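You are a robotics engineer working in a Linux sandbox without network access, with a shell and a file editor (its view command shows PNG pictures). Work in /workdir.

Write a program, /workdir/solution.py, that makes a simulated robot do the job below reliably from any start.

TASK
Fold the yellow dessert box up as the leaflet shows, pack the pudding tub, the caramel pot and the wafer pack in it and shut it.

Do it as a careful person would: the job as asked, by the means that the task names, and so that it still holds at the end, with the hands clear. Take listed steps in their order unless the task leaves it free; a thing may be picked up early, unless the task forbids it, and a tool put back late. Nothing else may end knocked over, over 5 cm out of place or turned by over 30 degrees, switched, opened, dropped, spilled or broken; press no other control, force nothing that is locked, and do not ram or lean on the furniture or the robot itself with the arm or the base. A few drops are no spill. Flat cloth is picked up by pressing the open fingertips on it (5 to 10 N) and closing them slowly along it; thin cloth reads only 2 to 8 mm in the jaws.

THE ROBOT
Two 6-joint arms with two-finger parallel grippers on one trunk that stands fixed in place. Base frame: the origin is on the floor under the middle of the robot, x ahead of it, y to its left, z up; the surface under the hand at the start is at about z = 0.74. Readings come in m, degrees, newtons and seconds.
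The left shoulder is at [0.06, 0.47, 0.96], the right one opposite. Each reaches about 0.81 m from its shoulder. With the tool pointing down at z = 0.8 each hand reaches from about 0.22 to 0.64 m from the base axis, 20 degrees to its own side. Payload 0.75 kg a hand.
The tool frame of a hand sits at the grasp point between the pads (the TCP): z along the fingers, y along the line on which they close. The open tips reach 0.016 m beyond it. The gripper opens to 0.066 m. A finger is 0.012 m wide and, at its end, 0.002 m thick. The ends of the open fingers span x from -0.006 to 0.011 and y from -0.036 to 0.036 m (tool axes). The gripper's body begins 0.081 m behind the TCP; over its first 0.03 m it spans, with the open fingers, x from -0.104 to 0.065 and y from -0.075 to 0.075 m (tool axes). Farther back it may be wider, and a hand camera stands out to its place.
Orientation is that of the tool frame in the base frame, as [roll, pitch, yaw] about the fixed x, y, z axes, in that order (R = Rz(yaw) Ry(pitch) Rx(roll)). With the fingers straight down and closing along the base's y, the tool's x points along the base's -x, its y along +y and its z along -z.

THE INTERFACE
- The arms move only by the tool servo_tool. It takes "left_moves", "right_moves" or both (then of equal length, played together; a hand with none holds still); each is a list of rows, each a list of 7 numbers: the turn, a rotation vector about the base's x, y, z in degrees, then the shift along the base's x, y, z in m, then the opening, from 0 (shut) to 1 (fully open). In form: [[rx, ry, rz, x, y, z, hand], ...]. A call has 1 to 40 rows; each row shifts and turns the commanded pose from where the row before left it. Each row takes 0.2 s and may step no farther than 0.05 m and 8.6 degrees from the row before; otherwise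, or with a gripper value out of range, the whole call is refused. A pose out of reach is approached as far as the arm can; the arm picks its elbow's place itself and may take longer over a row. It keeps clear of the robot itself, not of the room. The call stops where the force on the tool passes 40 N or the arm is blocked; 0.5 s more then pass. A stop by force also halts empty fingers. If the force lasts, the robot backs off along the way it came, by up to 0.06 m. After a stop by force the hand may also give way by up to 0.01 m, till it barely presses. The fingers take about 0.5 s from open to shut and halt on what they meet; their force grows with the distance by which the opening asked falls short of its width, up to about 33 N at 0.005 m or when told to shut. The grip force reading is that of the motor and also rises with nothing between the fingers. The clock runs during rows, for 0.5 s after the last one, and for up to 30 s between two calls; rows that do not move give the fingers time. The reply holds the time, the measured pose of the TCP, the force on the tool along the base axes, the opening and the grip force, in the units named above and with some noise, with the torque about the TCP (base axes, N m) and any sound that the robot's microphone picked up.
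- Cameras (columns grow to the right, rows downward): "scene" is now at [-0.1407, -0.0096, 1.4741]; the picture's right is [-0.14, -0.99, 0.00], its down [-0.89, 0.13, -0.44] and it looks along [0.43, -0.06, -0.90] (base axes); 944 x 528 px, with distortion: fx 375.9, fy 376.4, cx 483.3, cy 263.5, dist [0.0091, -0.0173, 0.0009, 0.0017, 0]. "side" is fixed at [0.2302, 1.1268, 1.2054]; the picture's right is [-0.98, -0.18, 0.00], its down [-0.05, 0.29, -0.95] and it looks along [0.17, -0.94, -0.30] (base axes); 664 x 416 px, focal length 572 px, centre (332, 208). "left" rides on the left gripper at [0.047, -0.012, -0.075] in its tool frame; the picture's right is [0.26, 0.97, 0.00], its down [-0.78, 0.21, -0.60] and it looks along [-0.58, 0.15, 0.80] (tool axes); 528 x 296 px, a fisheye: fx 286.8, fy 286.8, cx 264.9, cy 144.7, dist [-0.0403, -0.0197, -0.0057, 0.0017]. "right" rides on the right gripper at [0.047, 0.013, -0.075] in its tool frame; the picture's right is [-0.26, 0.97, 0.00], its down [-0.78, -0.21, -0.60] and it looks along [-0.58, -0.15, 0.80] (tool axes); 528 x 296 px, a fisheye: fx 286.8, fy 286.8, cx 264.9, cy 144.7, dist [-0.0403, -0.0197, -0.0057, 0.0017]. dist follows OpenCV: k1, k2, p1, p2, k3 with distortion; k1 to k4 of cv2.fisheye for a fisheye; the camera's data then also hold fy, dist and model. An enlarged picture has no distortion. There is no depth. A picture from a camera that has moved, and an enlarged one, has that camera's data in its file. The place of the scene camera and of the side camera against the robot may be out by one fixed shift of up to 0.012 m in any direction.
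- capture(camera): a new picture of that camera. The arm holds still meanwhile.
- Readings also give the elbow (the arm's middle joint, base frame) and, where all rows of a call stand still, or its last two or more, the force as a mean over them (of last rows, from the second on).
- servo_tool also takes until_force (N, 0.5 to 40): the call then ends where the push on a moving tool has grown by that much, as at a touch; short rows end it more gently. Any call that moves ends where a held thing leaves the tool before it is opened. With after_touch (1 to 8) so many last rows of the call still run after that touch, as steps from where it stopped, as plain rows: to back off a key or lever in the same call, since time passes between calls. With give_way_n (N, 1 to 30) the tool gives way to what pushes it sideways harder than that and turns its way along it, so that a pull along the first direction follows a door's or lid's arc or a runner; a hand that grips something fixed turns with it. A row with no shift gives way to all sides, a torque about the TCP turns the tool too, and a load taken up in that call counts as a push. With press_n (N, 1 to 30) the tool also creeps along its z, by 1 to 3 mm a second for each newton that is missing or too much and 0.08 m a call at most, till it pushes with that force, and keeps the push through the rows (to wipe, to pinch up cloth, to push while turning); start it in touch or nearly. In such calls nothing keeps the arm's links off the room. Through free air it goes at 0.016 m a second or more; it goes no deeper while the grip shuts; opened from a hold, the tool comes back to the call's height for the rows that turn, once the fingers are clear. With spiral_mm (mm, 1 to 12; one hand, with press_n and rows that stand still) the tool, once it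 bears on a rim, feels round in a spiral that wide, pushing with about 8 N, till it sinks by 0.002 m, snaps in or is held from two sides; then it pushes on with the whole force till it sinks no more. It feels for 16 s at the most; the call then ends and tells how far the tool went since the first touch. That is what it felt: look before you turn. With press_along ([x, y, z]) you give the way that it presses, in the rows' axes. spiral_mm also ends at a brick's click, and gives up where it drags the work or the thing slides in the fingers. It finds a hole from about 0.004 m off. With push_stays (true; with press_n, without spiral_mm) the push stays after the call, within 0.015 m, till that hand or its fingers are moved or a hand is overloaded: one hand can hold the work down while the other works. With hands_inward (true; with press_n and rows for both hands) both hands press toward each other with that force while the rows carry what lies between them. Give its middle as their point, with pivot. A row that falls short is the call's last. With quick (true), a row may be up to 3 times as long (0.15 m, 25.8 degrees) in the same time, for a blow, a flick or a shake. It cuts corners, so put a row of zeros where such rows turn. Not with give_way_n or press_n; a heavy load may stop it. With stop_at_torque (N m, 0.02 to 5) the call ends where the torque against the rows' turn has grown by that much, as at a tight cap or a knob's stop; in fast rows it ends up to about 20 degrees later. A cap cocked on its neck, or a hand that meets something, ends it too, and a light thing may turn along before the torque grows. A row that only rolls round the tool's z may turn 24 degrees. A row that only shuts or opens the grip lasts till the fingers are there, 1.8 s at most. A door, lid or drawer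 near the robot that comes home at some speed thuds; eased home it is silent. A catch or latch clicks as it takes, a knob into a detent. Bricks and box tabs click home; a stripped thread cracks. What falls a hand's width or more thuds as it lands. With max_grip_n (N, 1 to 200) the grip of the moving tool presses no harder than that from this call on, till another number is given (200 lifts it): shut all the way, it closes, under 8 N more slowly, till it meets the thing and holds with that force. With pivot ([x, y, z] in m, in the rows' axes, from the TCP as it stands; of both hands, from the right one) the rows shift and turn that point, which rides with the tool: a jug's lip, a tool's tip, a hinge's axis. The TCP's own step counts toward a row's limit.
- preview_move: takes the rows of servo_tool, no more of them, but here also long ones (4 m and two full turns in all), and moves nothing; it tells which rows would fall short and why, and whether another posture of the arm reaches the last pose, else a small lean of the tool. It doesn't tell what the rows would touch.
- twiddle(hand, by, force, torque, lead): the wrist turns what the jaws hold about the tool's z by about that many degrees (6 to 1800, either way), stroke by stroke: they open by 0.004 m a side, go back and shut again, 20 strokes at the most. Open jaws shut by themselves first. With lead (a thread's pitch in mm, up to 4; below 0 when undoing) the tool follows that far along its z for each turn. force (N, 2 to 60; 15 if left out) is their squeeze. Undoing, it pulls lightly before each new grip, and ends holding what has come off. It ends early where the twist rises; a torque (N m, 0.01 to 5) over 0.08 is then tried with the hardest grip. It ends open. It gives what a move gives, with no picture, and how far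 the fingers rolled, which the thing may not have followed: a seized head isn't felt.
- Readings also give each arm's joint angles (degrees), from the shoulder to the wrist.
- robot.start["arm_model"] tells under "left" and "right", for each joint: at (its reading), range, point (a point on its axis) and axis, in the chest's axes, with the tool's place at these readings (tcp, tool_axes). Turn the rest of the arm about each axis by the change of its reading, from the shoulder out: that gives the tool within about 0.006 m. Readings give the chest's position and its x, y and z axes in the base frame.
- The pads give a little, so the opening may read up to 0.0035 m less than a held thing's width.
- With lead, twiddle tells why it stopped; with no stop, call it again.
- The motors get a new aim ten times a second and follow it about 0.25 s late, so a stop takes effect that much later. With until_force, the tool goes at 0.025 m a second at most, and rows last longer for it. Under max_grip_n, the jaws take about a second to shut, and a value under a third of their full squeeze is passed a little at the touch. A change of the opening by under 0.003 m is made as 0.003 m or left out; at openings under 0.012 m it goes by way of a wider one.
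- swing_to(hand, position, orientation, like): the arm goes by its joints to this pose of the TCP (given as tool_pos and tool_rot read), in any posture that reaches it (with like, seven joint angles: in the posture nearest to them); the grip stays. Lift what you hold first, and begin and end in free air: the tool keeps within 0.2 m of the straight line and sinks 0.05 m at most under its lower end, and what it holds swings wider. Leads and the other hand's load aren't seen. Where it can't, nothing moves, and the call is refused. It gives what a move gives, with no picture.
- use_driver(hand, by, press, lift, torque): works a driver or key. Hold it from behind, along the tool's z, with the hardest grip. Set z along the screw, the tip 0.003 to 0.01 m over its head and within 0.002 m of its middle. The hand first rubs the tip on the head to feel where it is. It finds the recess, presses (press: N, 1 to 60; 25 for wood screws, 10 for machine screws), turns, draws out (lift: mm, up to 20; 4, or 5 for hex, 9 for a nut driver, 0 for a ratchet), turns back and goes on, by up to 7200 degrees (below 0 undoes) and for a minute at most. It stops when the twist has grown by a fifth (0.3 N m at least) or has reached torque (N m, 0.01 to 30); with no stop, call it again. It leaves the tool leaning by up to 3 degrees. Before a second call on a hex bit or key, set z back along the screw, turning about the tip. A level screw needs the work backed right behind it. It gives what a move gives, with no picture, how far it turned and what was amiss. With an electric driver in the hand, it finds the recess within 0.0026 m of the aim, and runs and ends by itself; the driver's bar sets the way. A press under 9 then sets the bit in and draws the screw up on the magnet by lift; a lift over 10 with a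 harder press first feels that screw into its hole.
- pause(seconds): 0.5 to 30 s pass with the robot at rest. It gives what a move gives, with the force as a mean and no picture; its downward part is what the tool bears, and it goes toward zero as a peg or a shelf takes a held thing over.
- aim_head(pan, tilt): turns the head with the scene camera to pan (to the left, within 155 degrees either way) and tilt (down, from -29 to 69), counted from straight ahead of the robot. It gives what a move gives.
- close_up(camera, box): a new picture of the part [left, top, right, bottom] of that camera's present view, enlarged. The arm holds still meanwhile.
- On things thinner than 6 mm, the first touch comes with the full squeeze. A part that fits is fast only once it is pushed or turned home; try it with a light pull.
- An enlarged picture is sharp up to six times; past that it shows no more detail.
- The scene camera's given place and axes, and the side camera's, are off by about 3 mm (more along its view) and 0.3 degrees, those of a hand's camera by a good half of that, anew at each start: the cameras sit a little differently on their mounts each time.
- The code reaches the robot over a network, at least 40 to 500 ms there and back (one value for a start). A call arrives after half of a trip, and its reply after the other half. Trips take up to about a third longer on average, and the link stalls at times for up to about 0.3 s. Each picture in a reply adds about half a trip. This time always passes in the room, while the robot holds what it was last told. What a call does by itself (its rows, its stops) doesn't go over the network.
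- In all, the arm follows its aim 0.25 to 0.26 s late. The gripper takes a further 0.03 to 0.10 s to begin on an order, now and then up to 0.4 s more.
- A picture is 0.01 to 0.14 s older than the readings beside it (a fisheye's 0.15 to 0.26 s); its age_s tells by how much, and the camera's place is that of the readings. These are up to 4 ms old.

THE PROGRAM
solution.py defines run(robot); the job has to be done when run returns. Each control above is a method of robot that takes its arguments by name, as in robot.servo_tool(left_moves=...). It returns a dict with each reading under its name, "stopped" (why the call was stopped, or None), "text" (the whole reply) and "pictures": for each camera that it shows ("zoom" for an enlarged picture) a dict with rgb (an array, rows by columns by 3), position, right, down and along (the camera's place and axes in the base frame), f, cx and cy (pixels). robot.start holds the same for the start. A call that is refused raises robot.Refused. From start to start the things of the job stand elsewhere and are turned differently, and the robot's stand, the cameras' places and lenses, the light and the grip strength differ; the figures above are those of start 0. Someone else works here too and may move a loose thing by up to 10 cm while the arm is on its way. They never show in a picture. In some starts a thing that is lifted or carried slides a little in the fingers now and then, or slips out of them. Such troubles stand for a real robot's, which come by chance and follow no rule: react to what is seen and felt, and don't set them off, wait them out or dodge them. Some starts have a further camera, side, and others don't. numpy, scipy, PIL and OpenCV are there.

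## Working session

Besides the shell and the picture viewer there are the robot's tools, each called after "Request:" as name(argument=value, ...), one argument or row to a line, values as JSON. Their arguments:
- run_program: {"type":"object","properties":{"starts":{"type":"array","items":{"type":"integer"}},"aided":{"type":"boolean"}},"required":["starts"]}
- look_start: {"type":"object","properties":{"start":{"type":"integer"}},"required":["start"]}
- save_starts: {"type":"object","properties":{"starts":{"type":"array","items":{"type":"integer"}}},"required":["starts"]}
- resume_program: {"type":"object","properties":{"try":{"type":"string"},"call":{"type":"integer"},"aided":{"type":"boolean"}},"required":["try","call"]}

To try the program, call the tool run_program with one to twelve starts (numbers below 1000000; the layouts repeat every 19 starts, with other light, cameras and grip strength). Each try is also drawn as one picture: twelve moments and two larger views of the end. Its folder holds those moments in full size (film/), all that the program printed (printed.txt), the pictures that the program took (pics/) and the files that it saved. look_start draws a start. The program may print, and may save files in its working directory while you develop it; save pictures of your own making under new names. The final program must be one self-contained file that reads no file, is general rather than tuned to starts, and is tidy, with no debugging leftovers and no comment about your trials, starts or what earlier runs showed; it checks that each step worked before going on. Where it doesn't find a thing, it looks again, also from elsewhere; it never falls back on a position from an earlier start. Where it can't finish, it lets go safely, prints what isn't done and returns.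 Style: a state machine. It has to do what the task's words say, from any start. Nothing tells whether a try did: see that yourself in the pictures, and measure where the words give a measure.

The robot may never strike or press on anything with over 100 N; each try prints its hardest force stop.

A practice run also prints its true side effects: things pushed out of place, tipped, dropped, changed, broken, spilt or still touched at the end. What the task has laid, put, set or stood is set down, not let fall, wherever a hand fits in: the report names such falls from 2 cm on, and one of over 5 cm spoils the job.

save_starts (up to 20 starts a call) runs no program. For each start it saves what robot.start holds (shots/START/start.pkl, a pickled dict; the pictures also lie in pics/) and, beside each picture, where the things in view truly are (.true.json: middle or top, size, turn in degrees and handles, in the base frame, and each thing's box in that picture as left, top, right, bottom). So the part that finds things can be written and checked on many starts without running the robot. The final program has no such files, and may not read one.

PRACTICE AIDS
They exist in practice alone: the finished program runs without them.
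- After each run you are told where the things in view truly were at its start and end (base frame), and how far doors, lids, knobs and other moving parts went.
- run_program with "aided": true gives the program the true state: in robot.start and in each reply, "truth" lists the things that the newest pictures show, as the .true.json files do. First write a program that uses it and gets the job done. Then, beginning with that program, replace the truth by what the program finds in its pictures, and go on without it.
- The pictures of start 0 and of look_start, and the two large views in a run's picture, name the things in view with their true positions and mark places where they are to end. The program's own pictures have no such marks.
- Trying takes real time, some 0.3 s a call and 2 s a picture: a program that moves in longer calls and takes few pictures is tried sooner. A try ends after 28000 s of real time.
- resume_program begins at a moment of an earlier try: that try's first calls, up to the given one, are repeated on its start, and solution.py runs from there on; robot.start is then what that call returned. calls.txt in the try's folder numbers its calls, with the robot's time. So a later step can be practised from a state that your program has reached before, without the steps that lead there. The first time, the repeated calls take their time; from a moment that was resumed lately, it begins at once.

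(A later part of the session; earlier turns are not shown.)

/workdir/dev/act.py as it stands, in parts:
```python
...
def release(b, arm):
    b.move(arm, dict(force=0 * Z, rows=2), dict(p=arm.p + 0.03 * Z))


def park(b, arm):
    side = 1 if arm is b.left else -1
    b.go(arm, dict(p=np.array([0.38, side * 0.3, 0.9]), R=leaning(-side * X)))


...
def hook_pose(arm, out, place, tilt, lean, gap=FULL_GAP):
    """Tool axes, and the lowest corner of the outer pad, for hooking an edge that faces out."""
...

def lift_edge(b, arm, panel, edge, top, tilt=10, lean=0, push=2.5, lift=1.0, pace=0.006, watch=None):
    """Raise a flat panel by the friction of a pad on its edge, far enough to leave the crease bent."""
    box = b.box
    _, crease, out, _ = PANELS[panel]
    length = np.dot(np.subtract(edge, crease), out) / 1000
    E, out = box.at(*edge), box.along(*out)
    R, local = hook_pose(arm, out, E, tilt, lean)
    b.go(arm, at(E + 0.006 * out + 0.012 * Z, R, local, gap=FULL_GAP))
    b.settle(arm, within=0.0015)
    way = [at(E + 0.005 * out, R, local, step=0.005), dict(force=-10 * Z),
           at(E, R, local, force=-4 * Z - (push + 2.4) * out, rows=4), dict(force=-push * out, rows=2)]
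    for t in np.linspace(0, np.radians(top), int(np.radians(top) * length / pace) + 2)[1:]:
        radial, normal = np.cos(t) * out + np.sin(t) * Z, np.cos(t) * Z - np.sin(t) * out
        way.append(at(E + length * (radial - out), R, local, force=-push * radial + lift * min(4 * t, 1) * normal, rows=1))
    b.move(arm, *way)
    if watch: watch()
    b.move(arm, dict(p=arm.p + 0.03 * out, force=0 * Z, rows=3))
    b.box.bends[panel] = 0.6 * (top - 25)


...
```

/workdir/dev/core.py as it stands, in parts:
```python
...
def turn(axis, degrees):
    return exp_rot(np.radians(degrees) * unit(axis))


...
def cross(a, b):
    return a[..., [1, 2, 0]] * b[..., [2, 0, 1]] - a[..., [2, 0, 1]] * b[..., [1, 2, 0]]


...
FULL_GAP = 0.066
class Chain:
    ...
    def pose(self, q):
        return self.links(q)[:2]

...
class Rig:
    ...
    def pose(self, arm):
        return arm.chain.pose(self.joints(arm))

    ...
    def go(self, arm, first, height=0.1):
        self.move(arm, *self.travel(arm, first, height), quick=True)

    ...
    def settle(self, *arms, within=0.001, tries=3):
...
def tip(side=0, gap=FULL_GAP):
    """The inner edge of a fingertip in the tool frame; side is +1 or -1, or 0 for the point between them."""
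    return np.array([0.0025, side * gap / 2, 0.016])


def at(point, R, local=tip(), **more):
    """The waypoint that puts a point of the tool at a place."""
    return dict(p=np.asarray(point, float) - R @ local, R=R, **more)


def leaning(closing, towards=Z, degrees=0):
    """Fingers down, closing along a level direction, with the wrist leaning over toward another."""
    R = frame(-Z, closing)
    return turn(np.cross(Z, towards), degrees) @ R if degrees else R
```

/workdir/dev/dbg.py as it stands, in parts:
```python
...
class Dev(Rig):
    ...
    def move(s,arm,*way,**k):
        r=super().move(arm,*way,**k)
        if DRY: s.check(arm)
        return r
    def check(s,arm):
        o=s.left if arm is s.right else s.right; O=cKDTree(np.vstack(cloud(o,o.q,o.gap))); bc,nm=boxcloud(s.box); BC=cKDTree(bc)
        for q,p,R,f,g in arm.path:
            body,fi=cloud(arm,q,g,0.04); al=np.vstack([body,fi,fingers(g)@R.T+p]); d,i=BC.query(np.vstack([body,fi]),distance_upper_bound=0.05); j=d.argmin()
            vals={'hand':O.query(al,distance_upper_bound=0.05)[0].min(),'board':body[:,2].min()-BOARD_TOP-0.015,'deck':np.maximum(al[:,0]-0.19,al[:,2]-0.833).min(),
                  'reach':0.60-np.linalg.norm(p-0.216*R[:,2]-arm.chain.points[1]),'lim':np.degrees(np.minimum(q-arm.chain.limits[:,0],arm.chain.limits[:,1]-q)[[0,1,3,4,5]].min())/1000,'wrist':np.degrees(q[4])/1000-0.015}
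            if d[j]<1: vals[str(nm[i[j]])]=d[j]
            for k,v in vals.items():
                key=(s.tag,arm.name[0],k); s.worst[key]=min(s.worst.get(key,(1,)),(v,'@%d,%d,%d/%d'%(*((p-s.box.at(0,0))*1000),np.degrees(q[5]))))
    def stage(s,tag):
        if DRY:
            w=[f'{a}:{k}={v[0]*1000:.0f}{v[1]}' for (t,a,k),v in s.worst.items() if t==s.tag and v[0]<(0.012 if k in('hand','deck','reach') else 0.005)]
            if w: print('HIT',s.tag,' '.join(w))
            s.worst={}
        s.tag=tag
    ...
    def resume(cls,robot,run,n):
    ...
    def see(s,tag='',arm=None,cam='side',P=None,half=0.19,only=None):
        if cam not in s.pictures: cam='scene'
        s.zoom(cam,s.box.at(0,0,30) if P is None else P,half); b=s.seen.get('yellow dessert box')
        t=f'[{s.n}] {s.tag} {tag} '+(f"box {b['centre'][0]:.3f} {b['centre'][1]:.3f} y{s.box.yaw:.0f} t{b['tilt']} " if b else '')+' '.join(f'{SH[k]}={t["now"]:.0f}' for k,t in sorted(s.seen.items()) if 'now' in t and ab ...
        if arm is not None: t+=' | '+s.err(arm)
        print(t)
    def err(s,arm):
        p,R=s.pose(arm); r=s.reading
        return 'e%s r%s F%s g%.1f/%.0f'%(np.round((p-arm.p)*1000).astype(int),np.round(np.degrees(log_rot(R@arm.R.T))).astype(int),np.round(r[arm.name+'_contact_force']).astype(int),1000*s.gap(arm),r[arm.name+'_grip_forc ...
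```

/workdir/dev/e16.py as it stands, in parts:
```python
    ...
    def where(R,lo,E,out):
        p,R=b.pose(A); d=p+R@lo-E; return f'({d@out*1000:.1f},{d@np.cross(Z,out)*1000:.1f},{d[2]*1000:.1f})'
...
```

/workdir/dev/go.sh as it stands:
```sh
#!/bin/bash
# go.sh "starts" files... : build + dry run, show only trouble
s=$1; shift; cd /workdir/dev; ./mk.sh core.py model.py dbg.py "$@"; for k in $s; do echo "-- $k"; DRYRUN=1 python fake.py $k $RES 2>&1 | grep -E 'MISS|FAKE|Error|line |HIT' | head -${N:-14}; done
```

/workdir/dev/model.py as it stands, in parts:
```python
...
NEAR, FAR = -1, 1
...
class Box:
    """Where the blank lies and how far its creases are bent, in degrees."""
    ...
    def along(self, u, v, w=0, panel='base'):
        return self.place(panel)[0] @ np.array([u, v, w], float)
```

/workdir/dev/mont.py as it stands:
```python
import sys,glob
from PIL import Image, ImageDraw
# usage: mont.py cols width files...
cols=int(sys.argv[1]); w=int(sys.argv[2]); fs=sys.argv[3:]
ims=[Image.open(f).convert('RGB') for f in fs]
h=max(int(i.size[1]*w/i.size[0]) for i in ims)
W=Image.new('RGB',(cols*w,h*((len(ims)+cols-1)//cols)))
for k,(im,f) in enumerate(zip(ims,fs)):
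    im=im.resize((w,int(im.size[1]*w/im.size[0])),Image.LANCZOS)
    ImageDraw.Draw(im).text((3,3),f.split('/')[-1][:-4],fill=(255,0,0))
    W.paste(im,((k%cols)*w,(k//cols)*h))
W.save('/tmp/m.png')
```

View /tmp/m.png

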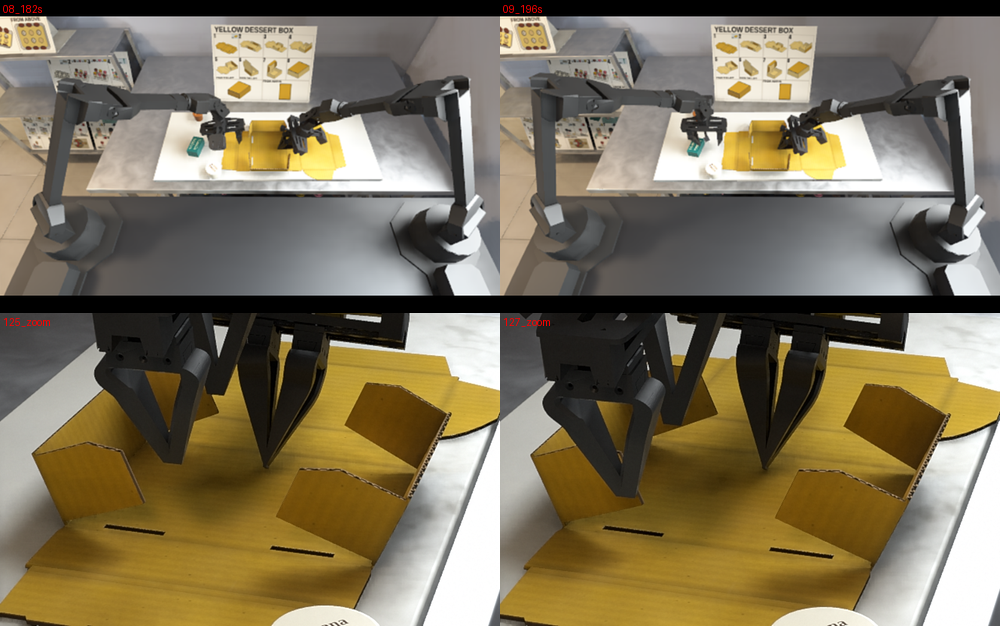

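```bash
cd /workdir/dev; python - <<'EOF'
s=open('dbg.py').read()
s=s.replace("            if d[j]<1:","""            for k in('pudding tub','caramel pot','wafer pack'):
                if k in s.T and k!=getattr(s,'held',''): e=al-s.T[k]['centre']; vals[k[:5]]=np.maximum(np.hypot(e[:,0],e[:,1])-{'p':.027,'c':.02,'w':.04}[k[0]],e[:,2]-0.017).min()
            if d[j]<1:""")
s=s.replace("    def err(s,arm):","""    def where(s,arm,lo,E,out):
        p,R=s.pose(arm); d=p+R@lo-E; return f'({d@out*1000:.1f},{d@np.cross(Z,out)*1000:.1f},{d[2]*1000:.1f})'
    def err(s,arm):""")
open('dbg.py','w').write(s)
EOF
cat > e18.py <<'EOF'
def run(robot):
    b=Dev.resume(robot,'029_start3',89); A=b.right; H=b.left
    def trial(tilt,push,R=None):
        box=Box(b.box.x,b.box.y,b.box.yaw); out=box.along(0,1); E=box.at(10,168.2); R,lo=hook_pose(H,out,E,tilt,0)
        b.go(H,at(E+0.006*out+0.012*Z,R,lo,gap=FULL_GAP),height=0.08); b.settle(H,within=0.0015)
        b.move(H,at(E+0.005*out,R,lo,step=0.005),dict(force=-10*Z)); t=b.where(H,lo,E,out)
        b.move(H,at(E,R,lo,force=-4*Z-(push+2.4)*out,rows=4),dict(force=-push*out,rows=2)); t+=b.where(H,lo,E,out)
        b.see(f't{tilt} p{push} {t}',only='F',P=E,half=0.04)
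        for a in (4,8,13,19):
            r=np.radians(a); rad,nor=np.cos(r)*out+np.sin(r)*Z,np.cos(r)*Z-np.sin(r)*out; Q=E+0.1016*(rad-out)
            b.move(H,at(Q,R,lo,step=0.004,force=-push*rad+min(4*r,1)*nor)); b.see(f'  {a} {b.where(H,lo,Q,out)}',only='F T I',P=E,half=0.04)
        b.move(H,dict(p=H.p+0.02*out,force=0*Z))
    b.stage('t')
    trial(10,2.5); trial(10,1.5); trial(20,2.5)
    b.stage('')
EOF
RES="029_start3 89" ./go.sh "3" act.py e18.py
```

```text
-- 3
```

Request:
resume_program(
  try="029_start3",
  call=89,
  aided=true,
)

```text
start 3: the program ran to its end; ended at 219 s after 44 calls; force stops 0; side effects: gift box is still touched; picture: runs/030_start3/film.png
truly, at the start (base frame, m): yellow dessert box middle [0.445, -0.038, 0.757], turned -179.0 degrees; pudding tub middle [0.307, 0.147, 0.772], turned -135.0 degrees; yellow dessert box inside top [0.445, -0.04, 0.759], turned -179.0 degrees; caramel pot middle [0.568, 0.239, 0.772], turned 138.0 degrees; wafer pack middle [0.409, 0.225, 0.772], turned 167.0 degrees; yellow dessert box right side middle [0.329, -0.039, 0.757], turned to 0.0 degrees (shut 90.0, open 0.0); yellow dessert box right back ear middle [0.33, -0.13, 0.757], turned to 0.0 degrees (shut 90.0, open 0.0); yellow dessert box back wall middle [0.446, -0.129, 0.757], turned to -0.0 degrees (shut 90.0, open 0.0); yellow dessert box right front ear middle [0.328, 0.053, 0.757], turned to -0.0 degrees (shut 90.0, open 0.0); white prep board middle [0.445, -0.04, 0.748], turned -89.0 degrees; yellow dessert box right lid wing middle [0.342, -0.218, 0.757], turned to 0.0 degrees (shut 90.0, open 0.0); yellow dessert box front wall middle [0.444, 0.053, 0.757], turned to -0.0 degrees (shut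 90.0, open 0.0); yellow dessert box wall top middle [0.444, 0.08, 0.757], turned to -0.0 degrees (shut 90.0, open 0.0); yellow dessert box lid middle [0.447, -0.214, 0.757], turned to 0.0 degrees (shut 90.0, open 0.0); yellow dessert box inner wall middle [0.443, 0.107, 0.757], turned to 0.0 degrees (shut 90.0, open 0.0); yellow dessert box left side middle [0.561, -0.037, 0.757], turned to 0.0 degrees (shut 90.0, open 0.0)
truly, at the end (base frame, m): yellow dessert box middle [0.407, -0.047, 0.757], turned -180.0 degrees; pudding tub middle [0.307, 0.146, 0.772], turned -135.0 degrees; yellow dessert box inside top [0.407, -0.048, 0.759], turned -180.0 degrees; caramel pot middle [0.568, 0.238, 0.772], turned 138.0 degrees; wafer pack middle [0.409, 0.225, 0.772], turned 167.0 degrees; yellow dessert box back wall middle [0.407, -0.137, 0.757], turned to 0.1 degrees (shut 90.0, open 0.0); yellow dessert box inner wall middle [0.406, 0.098, 0.758], turned to 0.2 degrees (shut 90.0, open 0.0); yellow dessert box wall top middle [0.406, 0.072, 0.758], turned to 0.1 degrees (shut 90.0, open 0.0); white prep board middle [0.445, -0.04, 0.748], turned -89.0 degrees; yellow dessert box left back ear middle [0.483, -0.113, 0.79], turned to 83.6 degrees (shut 90.0, open 0.0); yellow dessert box right back ear middle [0.33, -0.113, 0.79], turned to 83.1 degrees (shut 90.0, open 0.0); yellow dessert box front wall middle [0.406, 0.044, 0.757], turned to -0.0 degrees (shut 90.0, open 0.0); yellow dessert box left side middle [0.508, -0.046, 0.78], turned to 67.1 degrees (shut 90.0, open 0.0); yellow dessert box left front ear middle [0.481, 0.022, 0.791], turned to 80.6 degrees (shut 90.0, open 0.0); yellow dessert box right side middle [0.305, -0.047, 0.78], turned to 65.8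 degrees (shut 90.0, open 0.0); yellow dessert box right front ear middle [0.332, 0.02, 0.791], turned to 82.4 degrees (shut 90.0, open 0.0)
truly, parts that move: yellow dessert box right side turns from 90 (shut) to 0 (open) degrees: 0 at the start, 0 to 65.8 on the way, 65.8 at the end; yellow dessert box right back ear turns from 90 (shut) to 0 (open) degrees: 0 at the start, 0 to 83.1 on the way, 83.1 at the end; yellow dessert box back wall turns from 90 (shut) to 0 (open) degrees: -0 at the start, -0 to 0.1 on the way, 0.1 at the end; yellow dessert box right front ear turns from 90 (shut) to 0 (open) degrees: -0 at the start, -0 to 82.6 on the way, 82.4 at the end; yellow dessert box right lid wing turns from 90 (shut) to 0 (open) degrees: 0 at the start, 0 to 0 on the way, 0 at the end; yellow dessert box front wall turns from 90 (shut) to 0 (open) degrees: -0 at the start, -0 to 11.6 on the way, -0 at the end; yellow dessert box wall top turns from 90 (shut) to 0 (open) degrees: -0 at the start, -0 to 7 on the way, 0.1 at the end; yellow dessert box lid turns from 90 (shut) to 0 (open) degrees: 0 at the start, 0 to 0 on the way, -0 at the end
[96] t t10 p2.5 (4.2,-1.2,-0.1)(-2.1,0.2,-0.0) box 0.406 -0.045 y0 t0 
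[98] t   4 (-2.4,-0.4,-1.5) box 0.406 -0.045 y0 t0 F=2
[100] t   8 (-1.7,0.1,-2.1) box 0.406 -0.045 y0 t0 F=5 I=2 T=2
[102] t   13 (-1.6,0.0,-2.2) box 0.406 -0.045 y0 t0 F=8 I=4 T=5
[104] t   19 (-16.0,10.9,-0.4) box 0.406 -0.045 y0 t0 
[109] t t10 p1.5 (6.8,1.4,0.3)(-1.1,2.3,0.4) box 0.406 -0.046 y0 t0 
[111] t   4 (-0.7,1.7,-2.9) box 0.406 -0.046 y0 t0 F=2
[113] t   8 (-0.4,1.5,-3.0) box 0.406 -0.046 y0 t0 F=5 I=2 T=2
[115] t   13 (-0.3,1.4,-3.1) box 0.406 -0.046 y0 t0 F=8 I=4 T=4
[117] t   19 (-0.7,1.4,-2.3) box 0.406 -0.046 y0 t0 F=12 I=6 T=7
[124] t t20 p2.5 (3.3,0.6,0.6)(-0.3,1.6,0.6) box 0.407 -0.046 y0 t0 
[126] t   4 (-0.2,1.6,-4.1) box 0.407 -0.046 y0 t0 F=2
[128] t   8 (-0.6,1.7,-3.7) box 0.407 -0.046 y0 t0 F=4 I=2 T=2
[130] t   13 (-0.1,1.5,-3.3) box 0.407 -0.047 y0 t0 F=7 I=4 T=5
[132] t   19 (-15.6,11.9,0.9) box 0.407 -0.047 y0 t0
```

```bash
cd /workdir; python dev/mont.py 4 380 $(ls runs/030_start3/pics/*zoom.png | tail -15 | sed -n '1p;3p;4p;5p;6p;8p;9p;10p')
```

```text
(no output)
```

View /tmp/m.png

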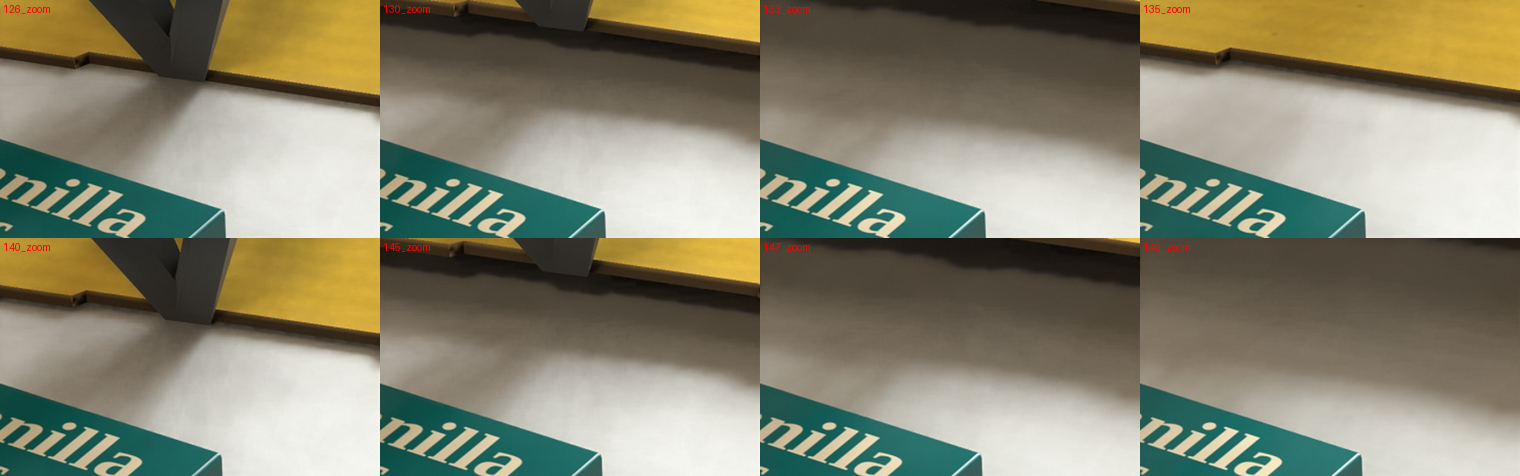

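```bash
cd /workdir/dev
python - <<'EOF'
s=open('act.py').read()
s=s[:s.index('def lift_edge')]
s+='''def grip_side(b, arm):
    """Take the near side by its faces, and stand it nearly upright."""
    box = b.box
    R = turn(box.along(0, 1), -8) @ leaning(box.along(1, 0), box.along(0, -1), 20)
    b.go(arm, at(box.at(-102, -5, 65), R, gap=0.05))
    b.move(arm, at(box.at(-99, -5, 20), R, step=0.015), at(box.at(-94, -5, 20), R, gap=0, rows=4), wait=2)


def roll_front(b, arm, holder, watch=None, pinch=0.007):
    """Stand the front wall up, roll the inner wall over the ears and pinch its tabs home."""
    box = b.box

    def finger(v, height, gap, fv=0, fz=0, lean=0, up=0, **more):
        R = leaning(box.along(0, 1), box.along(0, 1), lean)
        local = tip(-1, gap / 1000) - np.array([0, 0.4 * up + 2 * (up > 0), up]) / 1000
        return at(box.at(-10, v, height), R, local, gap=gap / 1000, force=box.along(0, fv, fz), **more)

    b.go(arm, finger(184, 25, 0, lean=28))
    held = holder.p
    b.move(holder, dict(p=held + box.along(0.003, 0, 0.032), step=0.008))
    b.move(arm, finger(180, 1, 0, fz=-2, lean=28, step=0.008), finger(168, 12, 0, -1.5, -1, lean=28, up=12, rows=4), wait=1)
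    if watch: watch()
    b.move(holder, dict(p=held, step=0.006), dict(force=-15 * Z))
    if watch: watch()
    way = []
    for t in np.linspace(7, 90, 15)[1:]:
        c, s = np.cos(np.radians(t)), np.sin(np.radians(t))
        push = np.interp(t, [30, 70], [2.2, 0])
        way.append(finger(66.6 + 101 * c + 1.5 * s, 101 * s, np.interp(t, [45, 90], [0, 60]), -push * c - s, c - push * s,
                          np.interp(t, [40, 90], [28, 12]), 12, rows=1))
    b.move(arm, *way)
    if watch: watch()
    way = []
    for t, gap, lean in zip(np.radians([20, 35, 50, 65, 80, 95]), (66, 66, 66, 62, 56, 51), (10, 8, 6, 4, 2, 0)):
        way.append(finger(62 - 40 * np.sin(t) + 3 * np.cos(t), 50 + 40 * np.cos(t) + 3 * np.sin(t), gap, -2.5 * np.cos(t), -2.5 * np.sin(t), lean, rows=2))
    b.move(arm, *way[:3])
    if watch: watch()
    b.move(arm, *way[3:])
    if watch: watch()
    b.move(arm, finger(25, 36, 46, 0, -2.5, rows=2), finger(31, 24, 39, 0, -2, rows=2), finger(40, 17, 29, 0, -1, rows=2))
    if watch: watch()
    b.move(arm, finger(63.3 - pinch * 500, 15, pinch * 1000, rows=5), wait=3)
    if watch: watch()
    b.move(arm, finger(48, 15, 30, rows=3), finger(48, 70, 30))
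    b.box.bends.update({'front': 90, 'rim': 90, 'inner': 90, ('side', NEAR): 90, ('side', FAR): 90, ('front ear', NEAR): 90, ('front ear', FAR): 90})
'''
open('act.py','w').write(s)
EOF
cat > e18.py <<'EOF'
def run(robot):
    b=Dev.resume(robot,'028_start3',86); A=b.right; H=b.left
    w=lambda:b.see('top',H,only='Sn Sf FEn FEf F T I',half=0.15)
    b.stage('grip'); park(b,H); release(b,A); grip_side(b,A); b.see('',A,only='Sn')
    b.stage('roll'); roll_front(b,H,A,watch=w); w()
    b.move(A,dict(force=0*Z),dict(gap=0.04,rows=3),dict(p=A.p+0.06*Z)); w()
    b.stage('')
EOF
RES="028_start3 86" ./go.sh "3" act.py e18.py
```

```text
-- 3
HIT roll l:hand=1@-7,49,45/53 l:wafer=5@-7,184,14/-3 r:hand=2@-95,-12,64/138 r:('side', -1)=3@-95,-12,34/136
```

```bash
cd /workdir; ls dev; wc -l dev/*.py
```

```text
act.py
an10.py
an11.py
an12.py
an13.py
an14.py
an4.py
an5.py
an9.py
bot.py
core.py
dbg.py
e1.py
e10.py
e11.py
e12.py
e13.py
e14.py
e15.py
e16.py
e17.py
e18.py
e2.py
e3.py
e4.py
e5.py
e6.py
e7.py
e8.py
e9.py
fake.py
go.sh
kin.py
last.sh
lib0.py
mk.sh
model.py
mont.py
rect.py
vis0.py
  146 dev/act.py
   28 dev/an10.py
   30 dev/an11.py
   16 dev/an12.py
   27 dev/an13.py
   22 dev/an14.py
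   20 dev/an4.py
   29 dev/an5.py
   29 dev/an9.py
   85 dev/bot.py
  241 dev/core.py
  100 dev/dbg.py
   30 dev/e1.py
   18 dev/e10.py
   25 dev/e11.py
   27 dev/e12.py
   34 dev/e13.py
   14 dev/e14.py
   15 dev/e15.py
   19 dev/e16.py
    8 dev/e17.py
    7 dev/e18.py
   24 dev/e2.py
    8 dev/e3.py
   15 dev/e4.py
   19 dev/e5.py
   17 dev/e6.py
   11 dev/e7.py
   20 dev/e8.py
   26 dev/e9.py
   37 dev/fake.py
   28 dev/kin.py
   78 dev/lib0.py
   66 dev/model.py
   12 dev/mont.py
   21 dev/rect.py
   74 dev/vis0.py
 1426 total
```

```bash
cd /workdir/dev; cat core.py model.py
```

```text
import cv2
import numpy as np
from scipy.spatial.transform import Rotation as Rot

X, Y, Z = np.eye(3)


def unit(v):
    v = np.asarray(v, float)
    return v / np.linalg.norm(v)


def exp_rot(v):
    return cv2.Rodrigues(np.asarray(v, float))[0]


def log_rot(R):
    return Rot.from_matrix(R).as_rotvec()


def turn(axis, degrees):
    return exp_rot(np.radians(degrees) * unit(axis))


def frame(z, y):
    """Tool axes with the fingers along z that close as nearly along y as can be."""
    z = unit(z)
    y = unit(np.asarray(y, float) - z * np.dot(y, z))
    return np.c_[np.cross(y, z), y, z]


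def cross(a, b):
    return a[..., [1, 2, 0]] * b[..., [2, 0, 1]] - a[..., [2, 0, 1]] * b[..., [1, 2, 0]]


JOINTS = [0, 1, 3, 4, 5, 6]
STIFFNESS = np.array([43, 265, 227, 10, 37, 10.4])
FRICTION = np.radians([0.18, 0.65, 0.39, 0.14, 0.1, 0.25])
SAG = np.radians([0, -0.17, -0.16, -0.9, -0.5, 0])
LAG = np.array([0.05, 0, 0, 0.58, 0.08, 0.03])
FULL_GAP = 0.066


class Chain:
    """Kinematics of one arm."""

    def __init__(self, start, hand):
        model, chest = start['arm_model'][hand], np.array(start['chest position'])
        self.home = np.radians(np.array(model['at'])[JOINTS])
        self.limits = np.radians(np.array(model['range'])[JOINTS])
        self.points = np.array(model['point'])[JOINTS] + chest
        self.axes = np.array([unit(model['axis'][i]) for i in JOINTS])
        self.skews = np.array([np.cross(np.eye(3), a) for a in self.axes])
        self.squares = self.skews @ self.skews
        self.tcp = np.array(model['tcp']) + chest
        self.tool = Rot.from_matrix(np.array(model['tool_axes']).T).as_matrix()

    def links(self, q):
        d = (q - self.home)[:, None, None]
        turns = np.eye(3) + np.sin(d) * self.skews + (1 - np.cos(d)) * self.squares
        R, t, points, axes = np.eye(3), np.zeros(3), np.empty((6, 3)), np.empty((6, 3))
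        for i in range(6):
            points[i], axes[i] = R @ self.points[i] + t, R @ self.axes[i]
            R = R @ turns[i]
            t = points[i] - R @ self.points[i]
        return R @ self.tcp + t, R @ self.tool, points, axes

    def pose(self, q):
        return self.links(q)[:2]

    def solve(self, p, R, q, rounds=40):
        """Joint angles for a pose, from the guess q on, and the miss that is left."""
        for _ in range(rounds):
            p1, R1, points, axes = self.links(q)
            e = np.concatenate([p - p1, 0.2 * cv2.Rodrigues(R @ R1.T)[0].ravel()])
            if e @ e < 1e-10:
                break
            J = np.vstack([cross(axes, p1 - points).T, 0.2 * axes.T])
            d = np.linalg.solve(J.T @ J + (1e-6 + 0.02 * (e @ e)) * np.eye(6), J.T @ e)
            q = np.clip(q + d * min(1, 0.3 / (np.abs(d).max() + 1e-12)), *self.limits.T)
        return q, np.sqrt(e @ e)

    def posture(self, p, R):
        """The joint angles for a pose, with the elbow up and the wrist bent down, and the miss."""
        x, y, _ = p - 0.216 * R[:, 2] - self.points[0]
        q = np.r_[np.arctan2(y, x) * self.axes[0, 2], 0.3, 1.3, 0, 1.3, 0]
        _, unrolled, _, axes = self.links(q)
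        between = unrolled.T @ R
        q[5] = np.arctan2(between[1, 0] - between[0, 1], between[0, 0] + between[1, 1]) * (axes[5] @ unrolled[:, 2])
        return self.solve(p, R, q, 100)

    def give(self, q, force):
        """How far the motors' aim has to lead to bear the arm's weight and push with a force."""
        p, R, points, axes = self.links(q)
        centres = np.vstack([(points[1:5] + points[2:6]) / 2, p - 0.12 * R[:, 2]])
        weights = 9.81 * np.array([0.8, 0.32, 0.41, 0.12, 0.6])
        moments = np.array([weights[max(i - 1, 0):] @ (centres[max(i - 1, 0):] - points[i]) for i in range(6)])
        gravity = (cross(moments, -Z) * axes).sum(1)
        return SAG * gravity + (cross(p + 0.016 * R[:, 2] - points, force) * axes).sum(1) / STIFFNESS


class Arm:
    """What one arm has been told, in true poses, and the rows that tell it more."""

    def __init__(self, start, hand):
        self.name, self.chain = hand, Chain(start, hand)
        self.offset = np.zeros(6)
        self.gap, self.force = FULL_GAP, np.zeros(3)
        self.restart(self.chain.home)

    def restart(self, q):
        self.q, self.lead, self.trim, self.force = q, np.zeros(6), np.zeros(6), np.zeros(3)
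        self.p, self.R = self.chain.pose(q)
        self.told = self.aim()

    def aim(self, haste=0):
        q = self.q - self.offset + self.chain.give(self.q, self.force) + self.lead + self.trim + haste
        return self.chain.pose(q)

    def row(self, haste=0, limit=1):
        p, R = self.aim(haste)
        step = np.r_[np.degrees(log_rot(R @ self.told[1].T)), p - self.told[0]]
        self.told = p, R
        n = int(max(np.linalg.norm(step[:3]) / 8.4, np.linalg.norm(step[3:]) / 0.048) / limit) + 1
        return [[*(step / n).tolist(), float(self.gap / FULL_GAP)]] * n

    def rows(self, way, step, turn_step, limit=1):
        states, q = [], self.q
        for point in way:
            p0, R0, f0, g0 = states[-1][1:] if states else (self.p, self.R, self.force, self.gap)
            p1, R1 = np.asarray(point.get('p', p0), float), point.get('R', R0)
            f1, g1 = np.asarray(point.get('force', f0), float), point.get('gap', g0)
            v = log_rot(R1 @ R0.T)
            n = point.get('rows') or int(max(np.linalg.norm(p1 - p0) / point.get('step', step),
                                             np.degrees(np.linalg.norm(v)) / turn_step,
                                             np.linalg.norm(f1 - f0) / 5) - 1e-6) + 1
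            for t in np.arange(1, n + 1) / n:
                p, R = p0 + (p1 - p0) * t, exp_rot(v * t) @ R0
                q, miss = self.chain.solve(p, R, q)
                if miss > 0.002 and t == 1: print('MISS', self.name, round(miss, 4), np.round(np.degrees(q)))
                states.append((q, p, R, f0 + (f1 - f0) * t, g0 + (g1 - g0) * t))
        out, self.path = [], states
        for state, following in zip(states + states[-1:], states[1:] + states[-1:] * 2):
            haste = LAG * (following[0] - self.q) / 0.4
            self.lead = np.clip(self.lead + 4 * (state[0] - self.q), -FRICTION, FRICTION)
            self.q, self.p, self.R, self.force, self.gap = state
            out += self.row(haste, limit)
        return out


class Rig:
    """Both arms and the cameras."""

    def __init__(self, robot):
        self.robot, self.reading = robot, robot.start
        self.pictures = dict(robot.start['pictures'])
        self.left, self.right = Arm(robot.start, 'left'), Arm(robot.start, 'right')

    def call(self, tool, **arguments):
        reply = getattr(self.robot, tool)(**arguments)
        if 'left_tool_pos' in reply:
            self.reading = reply
        self.pictures.update(reply.get('pictures') or {})
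        return reply

    def read_pose(self, arm):
        angles = self.reading[arm.name + '_tool_rot']
        return np.array(self.reading[arm.name + '_tool_pos']), Rot.from_euler('xyz', angles, degrees=True).as_matrix()

    def joints(self, arm):
        q = np.radians(np.array(self.reading[arm.name + '_joint angles'])[JOINTS])
        return q + arm.offset

    def pose(self, arm):
        return arm.chain.pose(self.joints(arm))

    def gap(self, arm):
        return self.reading[arm.name + '_opening']

    def swing(self, arm, p, R, guess=None):
        q, miss = arm.chain.solve(np.asarray(p, float), R, arm.q if guess is None else guess, 200)
        if miss > 0.002: print('MISS swing', arm.name, round(miss, 4), np.round(np.degrees(q)))
        arm.restart(q)
        self.call('swing_to', hand=arm.name, position=arm.told[0].tolist(),
                  orientation=Rot.from_matrix(arm.told[1]).as_euler('xyz', degrees=True).tolist(),
                  like=np.insert(np.degrees(q - arm.offset), 2, 0).tolist())

    def travel(self, arm, first, height=0.1):
        """Waypoints that lead up, across by the joints and down to just over a waypoint."""
        ends = [dict(p=p + max(BOARD_TOP + height - p[2], 0) * unit(Z - R[:, 2]) / unit(Z - R[:, 2])[2], R=R)
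                for p, R in ((arm.p, arm.R), (first['p'], first['R']))]
        q0, q1 = arm.chain.solve(ends[0]['p'], arm.R, arm.q)[0], arm.chain.posture(**ends[1])[0]
        n = int(max(np.degrees(np.abs(q1 - q0)) / [6, 6, 8, 8, 10, 10])) + 1
        across = [dict(zip('pR', arm.chain.pose(q0 + (q1 - q0) * t)), rows=1) for t in np.arange(1, n + 1) / n]
        across[-1]['gap'] = first.get('gap', arm.gap)
        return [dict(ends[0], force=np.zeros(3)), *across, first]

    def go(self, arm, first, height=0.1):
        self.move(arm, *self.travel(arm, first, height), quick=True)

    def play(self, rows, wait=0, **options):
        count = max(map(len, rows.values())) + wait
        rows = {arm: r + [[0] * 6 + [r[-1][6]]] * (count - len(r)) for arm, r in rows.items()}
        for i in range(0, count, 40):
            reply = self.call('servo_tool', **{arm.name + '_moves': r[i:i + 40] for arm, r in rows.items()}, **options)
            if reply['stopped'] or 'out of reach' in reply['text']:
                print('STOP', reply['stopped'], [l[:200] for l in reply['text'].split('\n') if 'reach' in l])
                break
        return reply

    def move(self, arm, *way, step=0.03, turn_step=7, wait=0, **options):
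        return self.play({arm: arm.rows(way, step, turn_step, 3 if options.get('quick') else 1)}, wait, **options)

    def settle(self, *arms, within=0.001, tries=3):
        for _ in range(tries):
            rows = {}
            for arm in arms:
                if np.linalg.norm(self.pose(arm)[0] - arm.p) > within:
                    e = arm.q - self.joints(arm)
                    arm.trim = arm.trim + 0.8 * e
                    arm.lead = arm.lead + 0.6 * (np.clip(arm.lead + 6 * e, -FRICTION, FRICTION) - arm.lead)
                    rows[arm] = arm.row()
            if not rows:
                break
            self.play(rows, wait=1)


def tip(side=0, gap=FULL_GAP):
    """The inner edge of a fingertip in the tool frame; side is +1 or -1, or 0 for the point between them."""
    return np.array([0.0025, side * gap / 2, 0.016])


def at(point, R, local=tip(), **more):
    """The waypoint that puts a point of the tool at a place."""
    return dict(p=np.asarray(point, float) - R @ local, R=R, **more)


def leaning(closing, towards=Z, degrees=0):
    """Fingers down, closing along a level direction, with the wrist leaning over toward another."""
    R = frame(-Z, closing)
    return turn(np.cross(Z, towards), degrees) @ R if degrees else R


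BOARD_TOP = 0.756
NEAR, FAR = -1, 1


def mirrored(half):
    return half + [(-u, v) for u, v in reversed(half)]


def blank():
    """The panels of the flat blank in mm: parent, a point of the crease, the way out from it, outline."""
    panels = {
        'base': (None, None, None, mirrored([(91.5, -66.6), (91.5, 66.6)])),
        'front': ('base', (0, 66.6), (0, 1), mirrored([(94, 66.6), (94, 114.7)])),
        'rim': ('front', (0, 114.7), (0, 1), mirrored([(89, 114.7), (89, 121.4)])),
        'inner': ('rim', (0, 121.4), (0, 1), mirrored([(89, 121.4), (86, 168), (70, 168), (67, 171), (35, 171), (32, 168)])),
        'back': ('base', (0, -66.6), (0, -1), mirrored([(94, -114.7), (94, -66.6)])),
        'lid': ('back', (0, -114.7), (0, -1), mirrored([(87.3, -238), (87.3, -114.7)])),
        'flap': ('lid', (0, -238), (0, -1), mirrored([(70, -277.4), (82, -238)]))}
    for s in NEAR, FAR:
        for name, parent, crease, out, outline in (
                ('side', 'base', (91.5, 0), (1, 0), [(91.5, -63.3), (139.7, -63.3), (139.7, 63.3), (91.5, 63.3)]),
                ('front ear', ('side', s), (116, 63.3), (0, 1),
                 [(95.3, 63.3), (137.7, 63.3), (137.7, 104), (128, 123.5), (95.3, 123.5)]),
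                ('back ear', ('side', s), (116, -63.3), (0, -1),
                 [(95.3, -118), (128, -118), (137.7, -98.5), (137.7, -63.3), (95.3, -63.3)]),
                ('wing', 'lid', (87.1, -176), (1, 0),
                 [(87.1, -231.8), (126.6, -215.5), (126.6, -163.5), (119.2, -149), (111.2, -137), (100.2, -126.2),
                  (93.5, -122.3), (87.1, -121.5)])):
            panels[name, s] = (parent, (s * crease[0], crease[1]), (s * out[0], out[1]), [(s * u, v) for u, v in outline[::s]])
    return panels


PANELS = blank()


class Box:
    """Where the blank lies and how far its creases are bent, in degrees."""

    def __init__(self, x, y, yaw, bends=None):
        self.x, self.y, self.yaw = x, y, yaw
        self.bends = dict(bends or {})

    def bent(self, bends):
        return Box(self.x, self.y, self.yaw, {**self.bends, **bends})

    def place(self, panel):
        """The turn and shift that take a panel from the flat blank to where it is."""
        parent, crease, out, _ = PANELS[panel]
        if parent is None:
            return turn(Z, self.yaw), np.array([self.x, self.y, BOARD_TOP + 0.0015])
        R, t = self.place(parent)
        fold, crease = turn(np.cross([*out, 0], Z), self.bends.get(panel, 0)), np.array([*crease, 0]) / 1000
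        return R @ fold, t + R @ (crease - fold @ crease)

    def on(self, panel, u, v, w=0):
        """The place of a point of a panel, given in mm; w counts from the middle of the card to its inner face."""
        R, t = self.place(panel)
        return t + R @ np.array([u, v, w]) / 1000

    def at(self, u, v, height=0):
        return self.on('base', u, v, height - 1.5)

    def along(self, u, v, w=0, panel='base'):
        return self.place(panel)[0] @ np.array([u, v, w], float)
```

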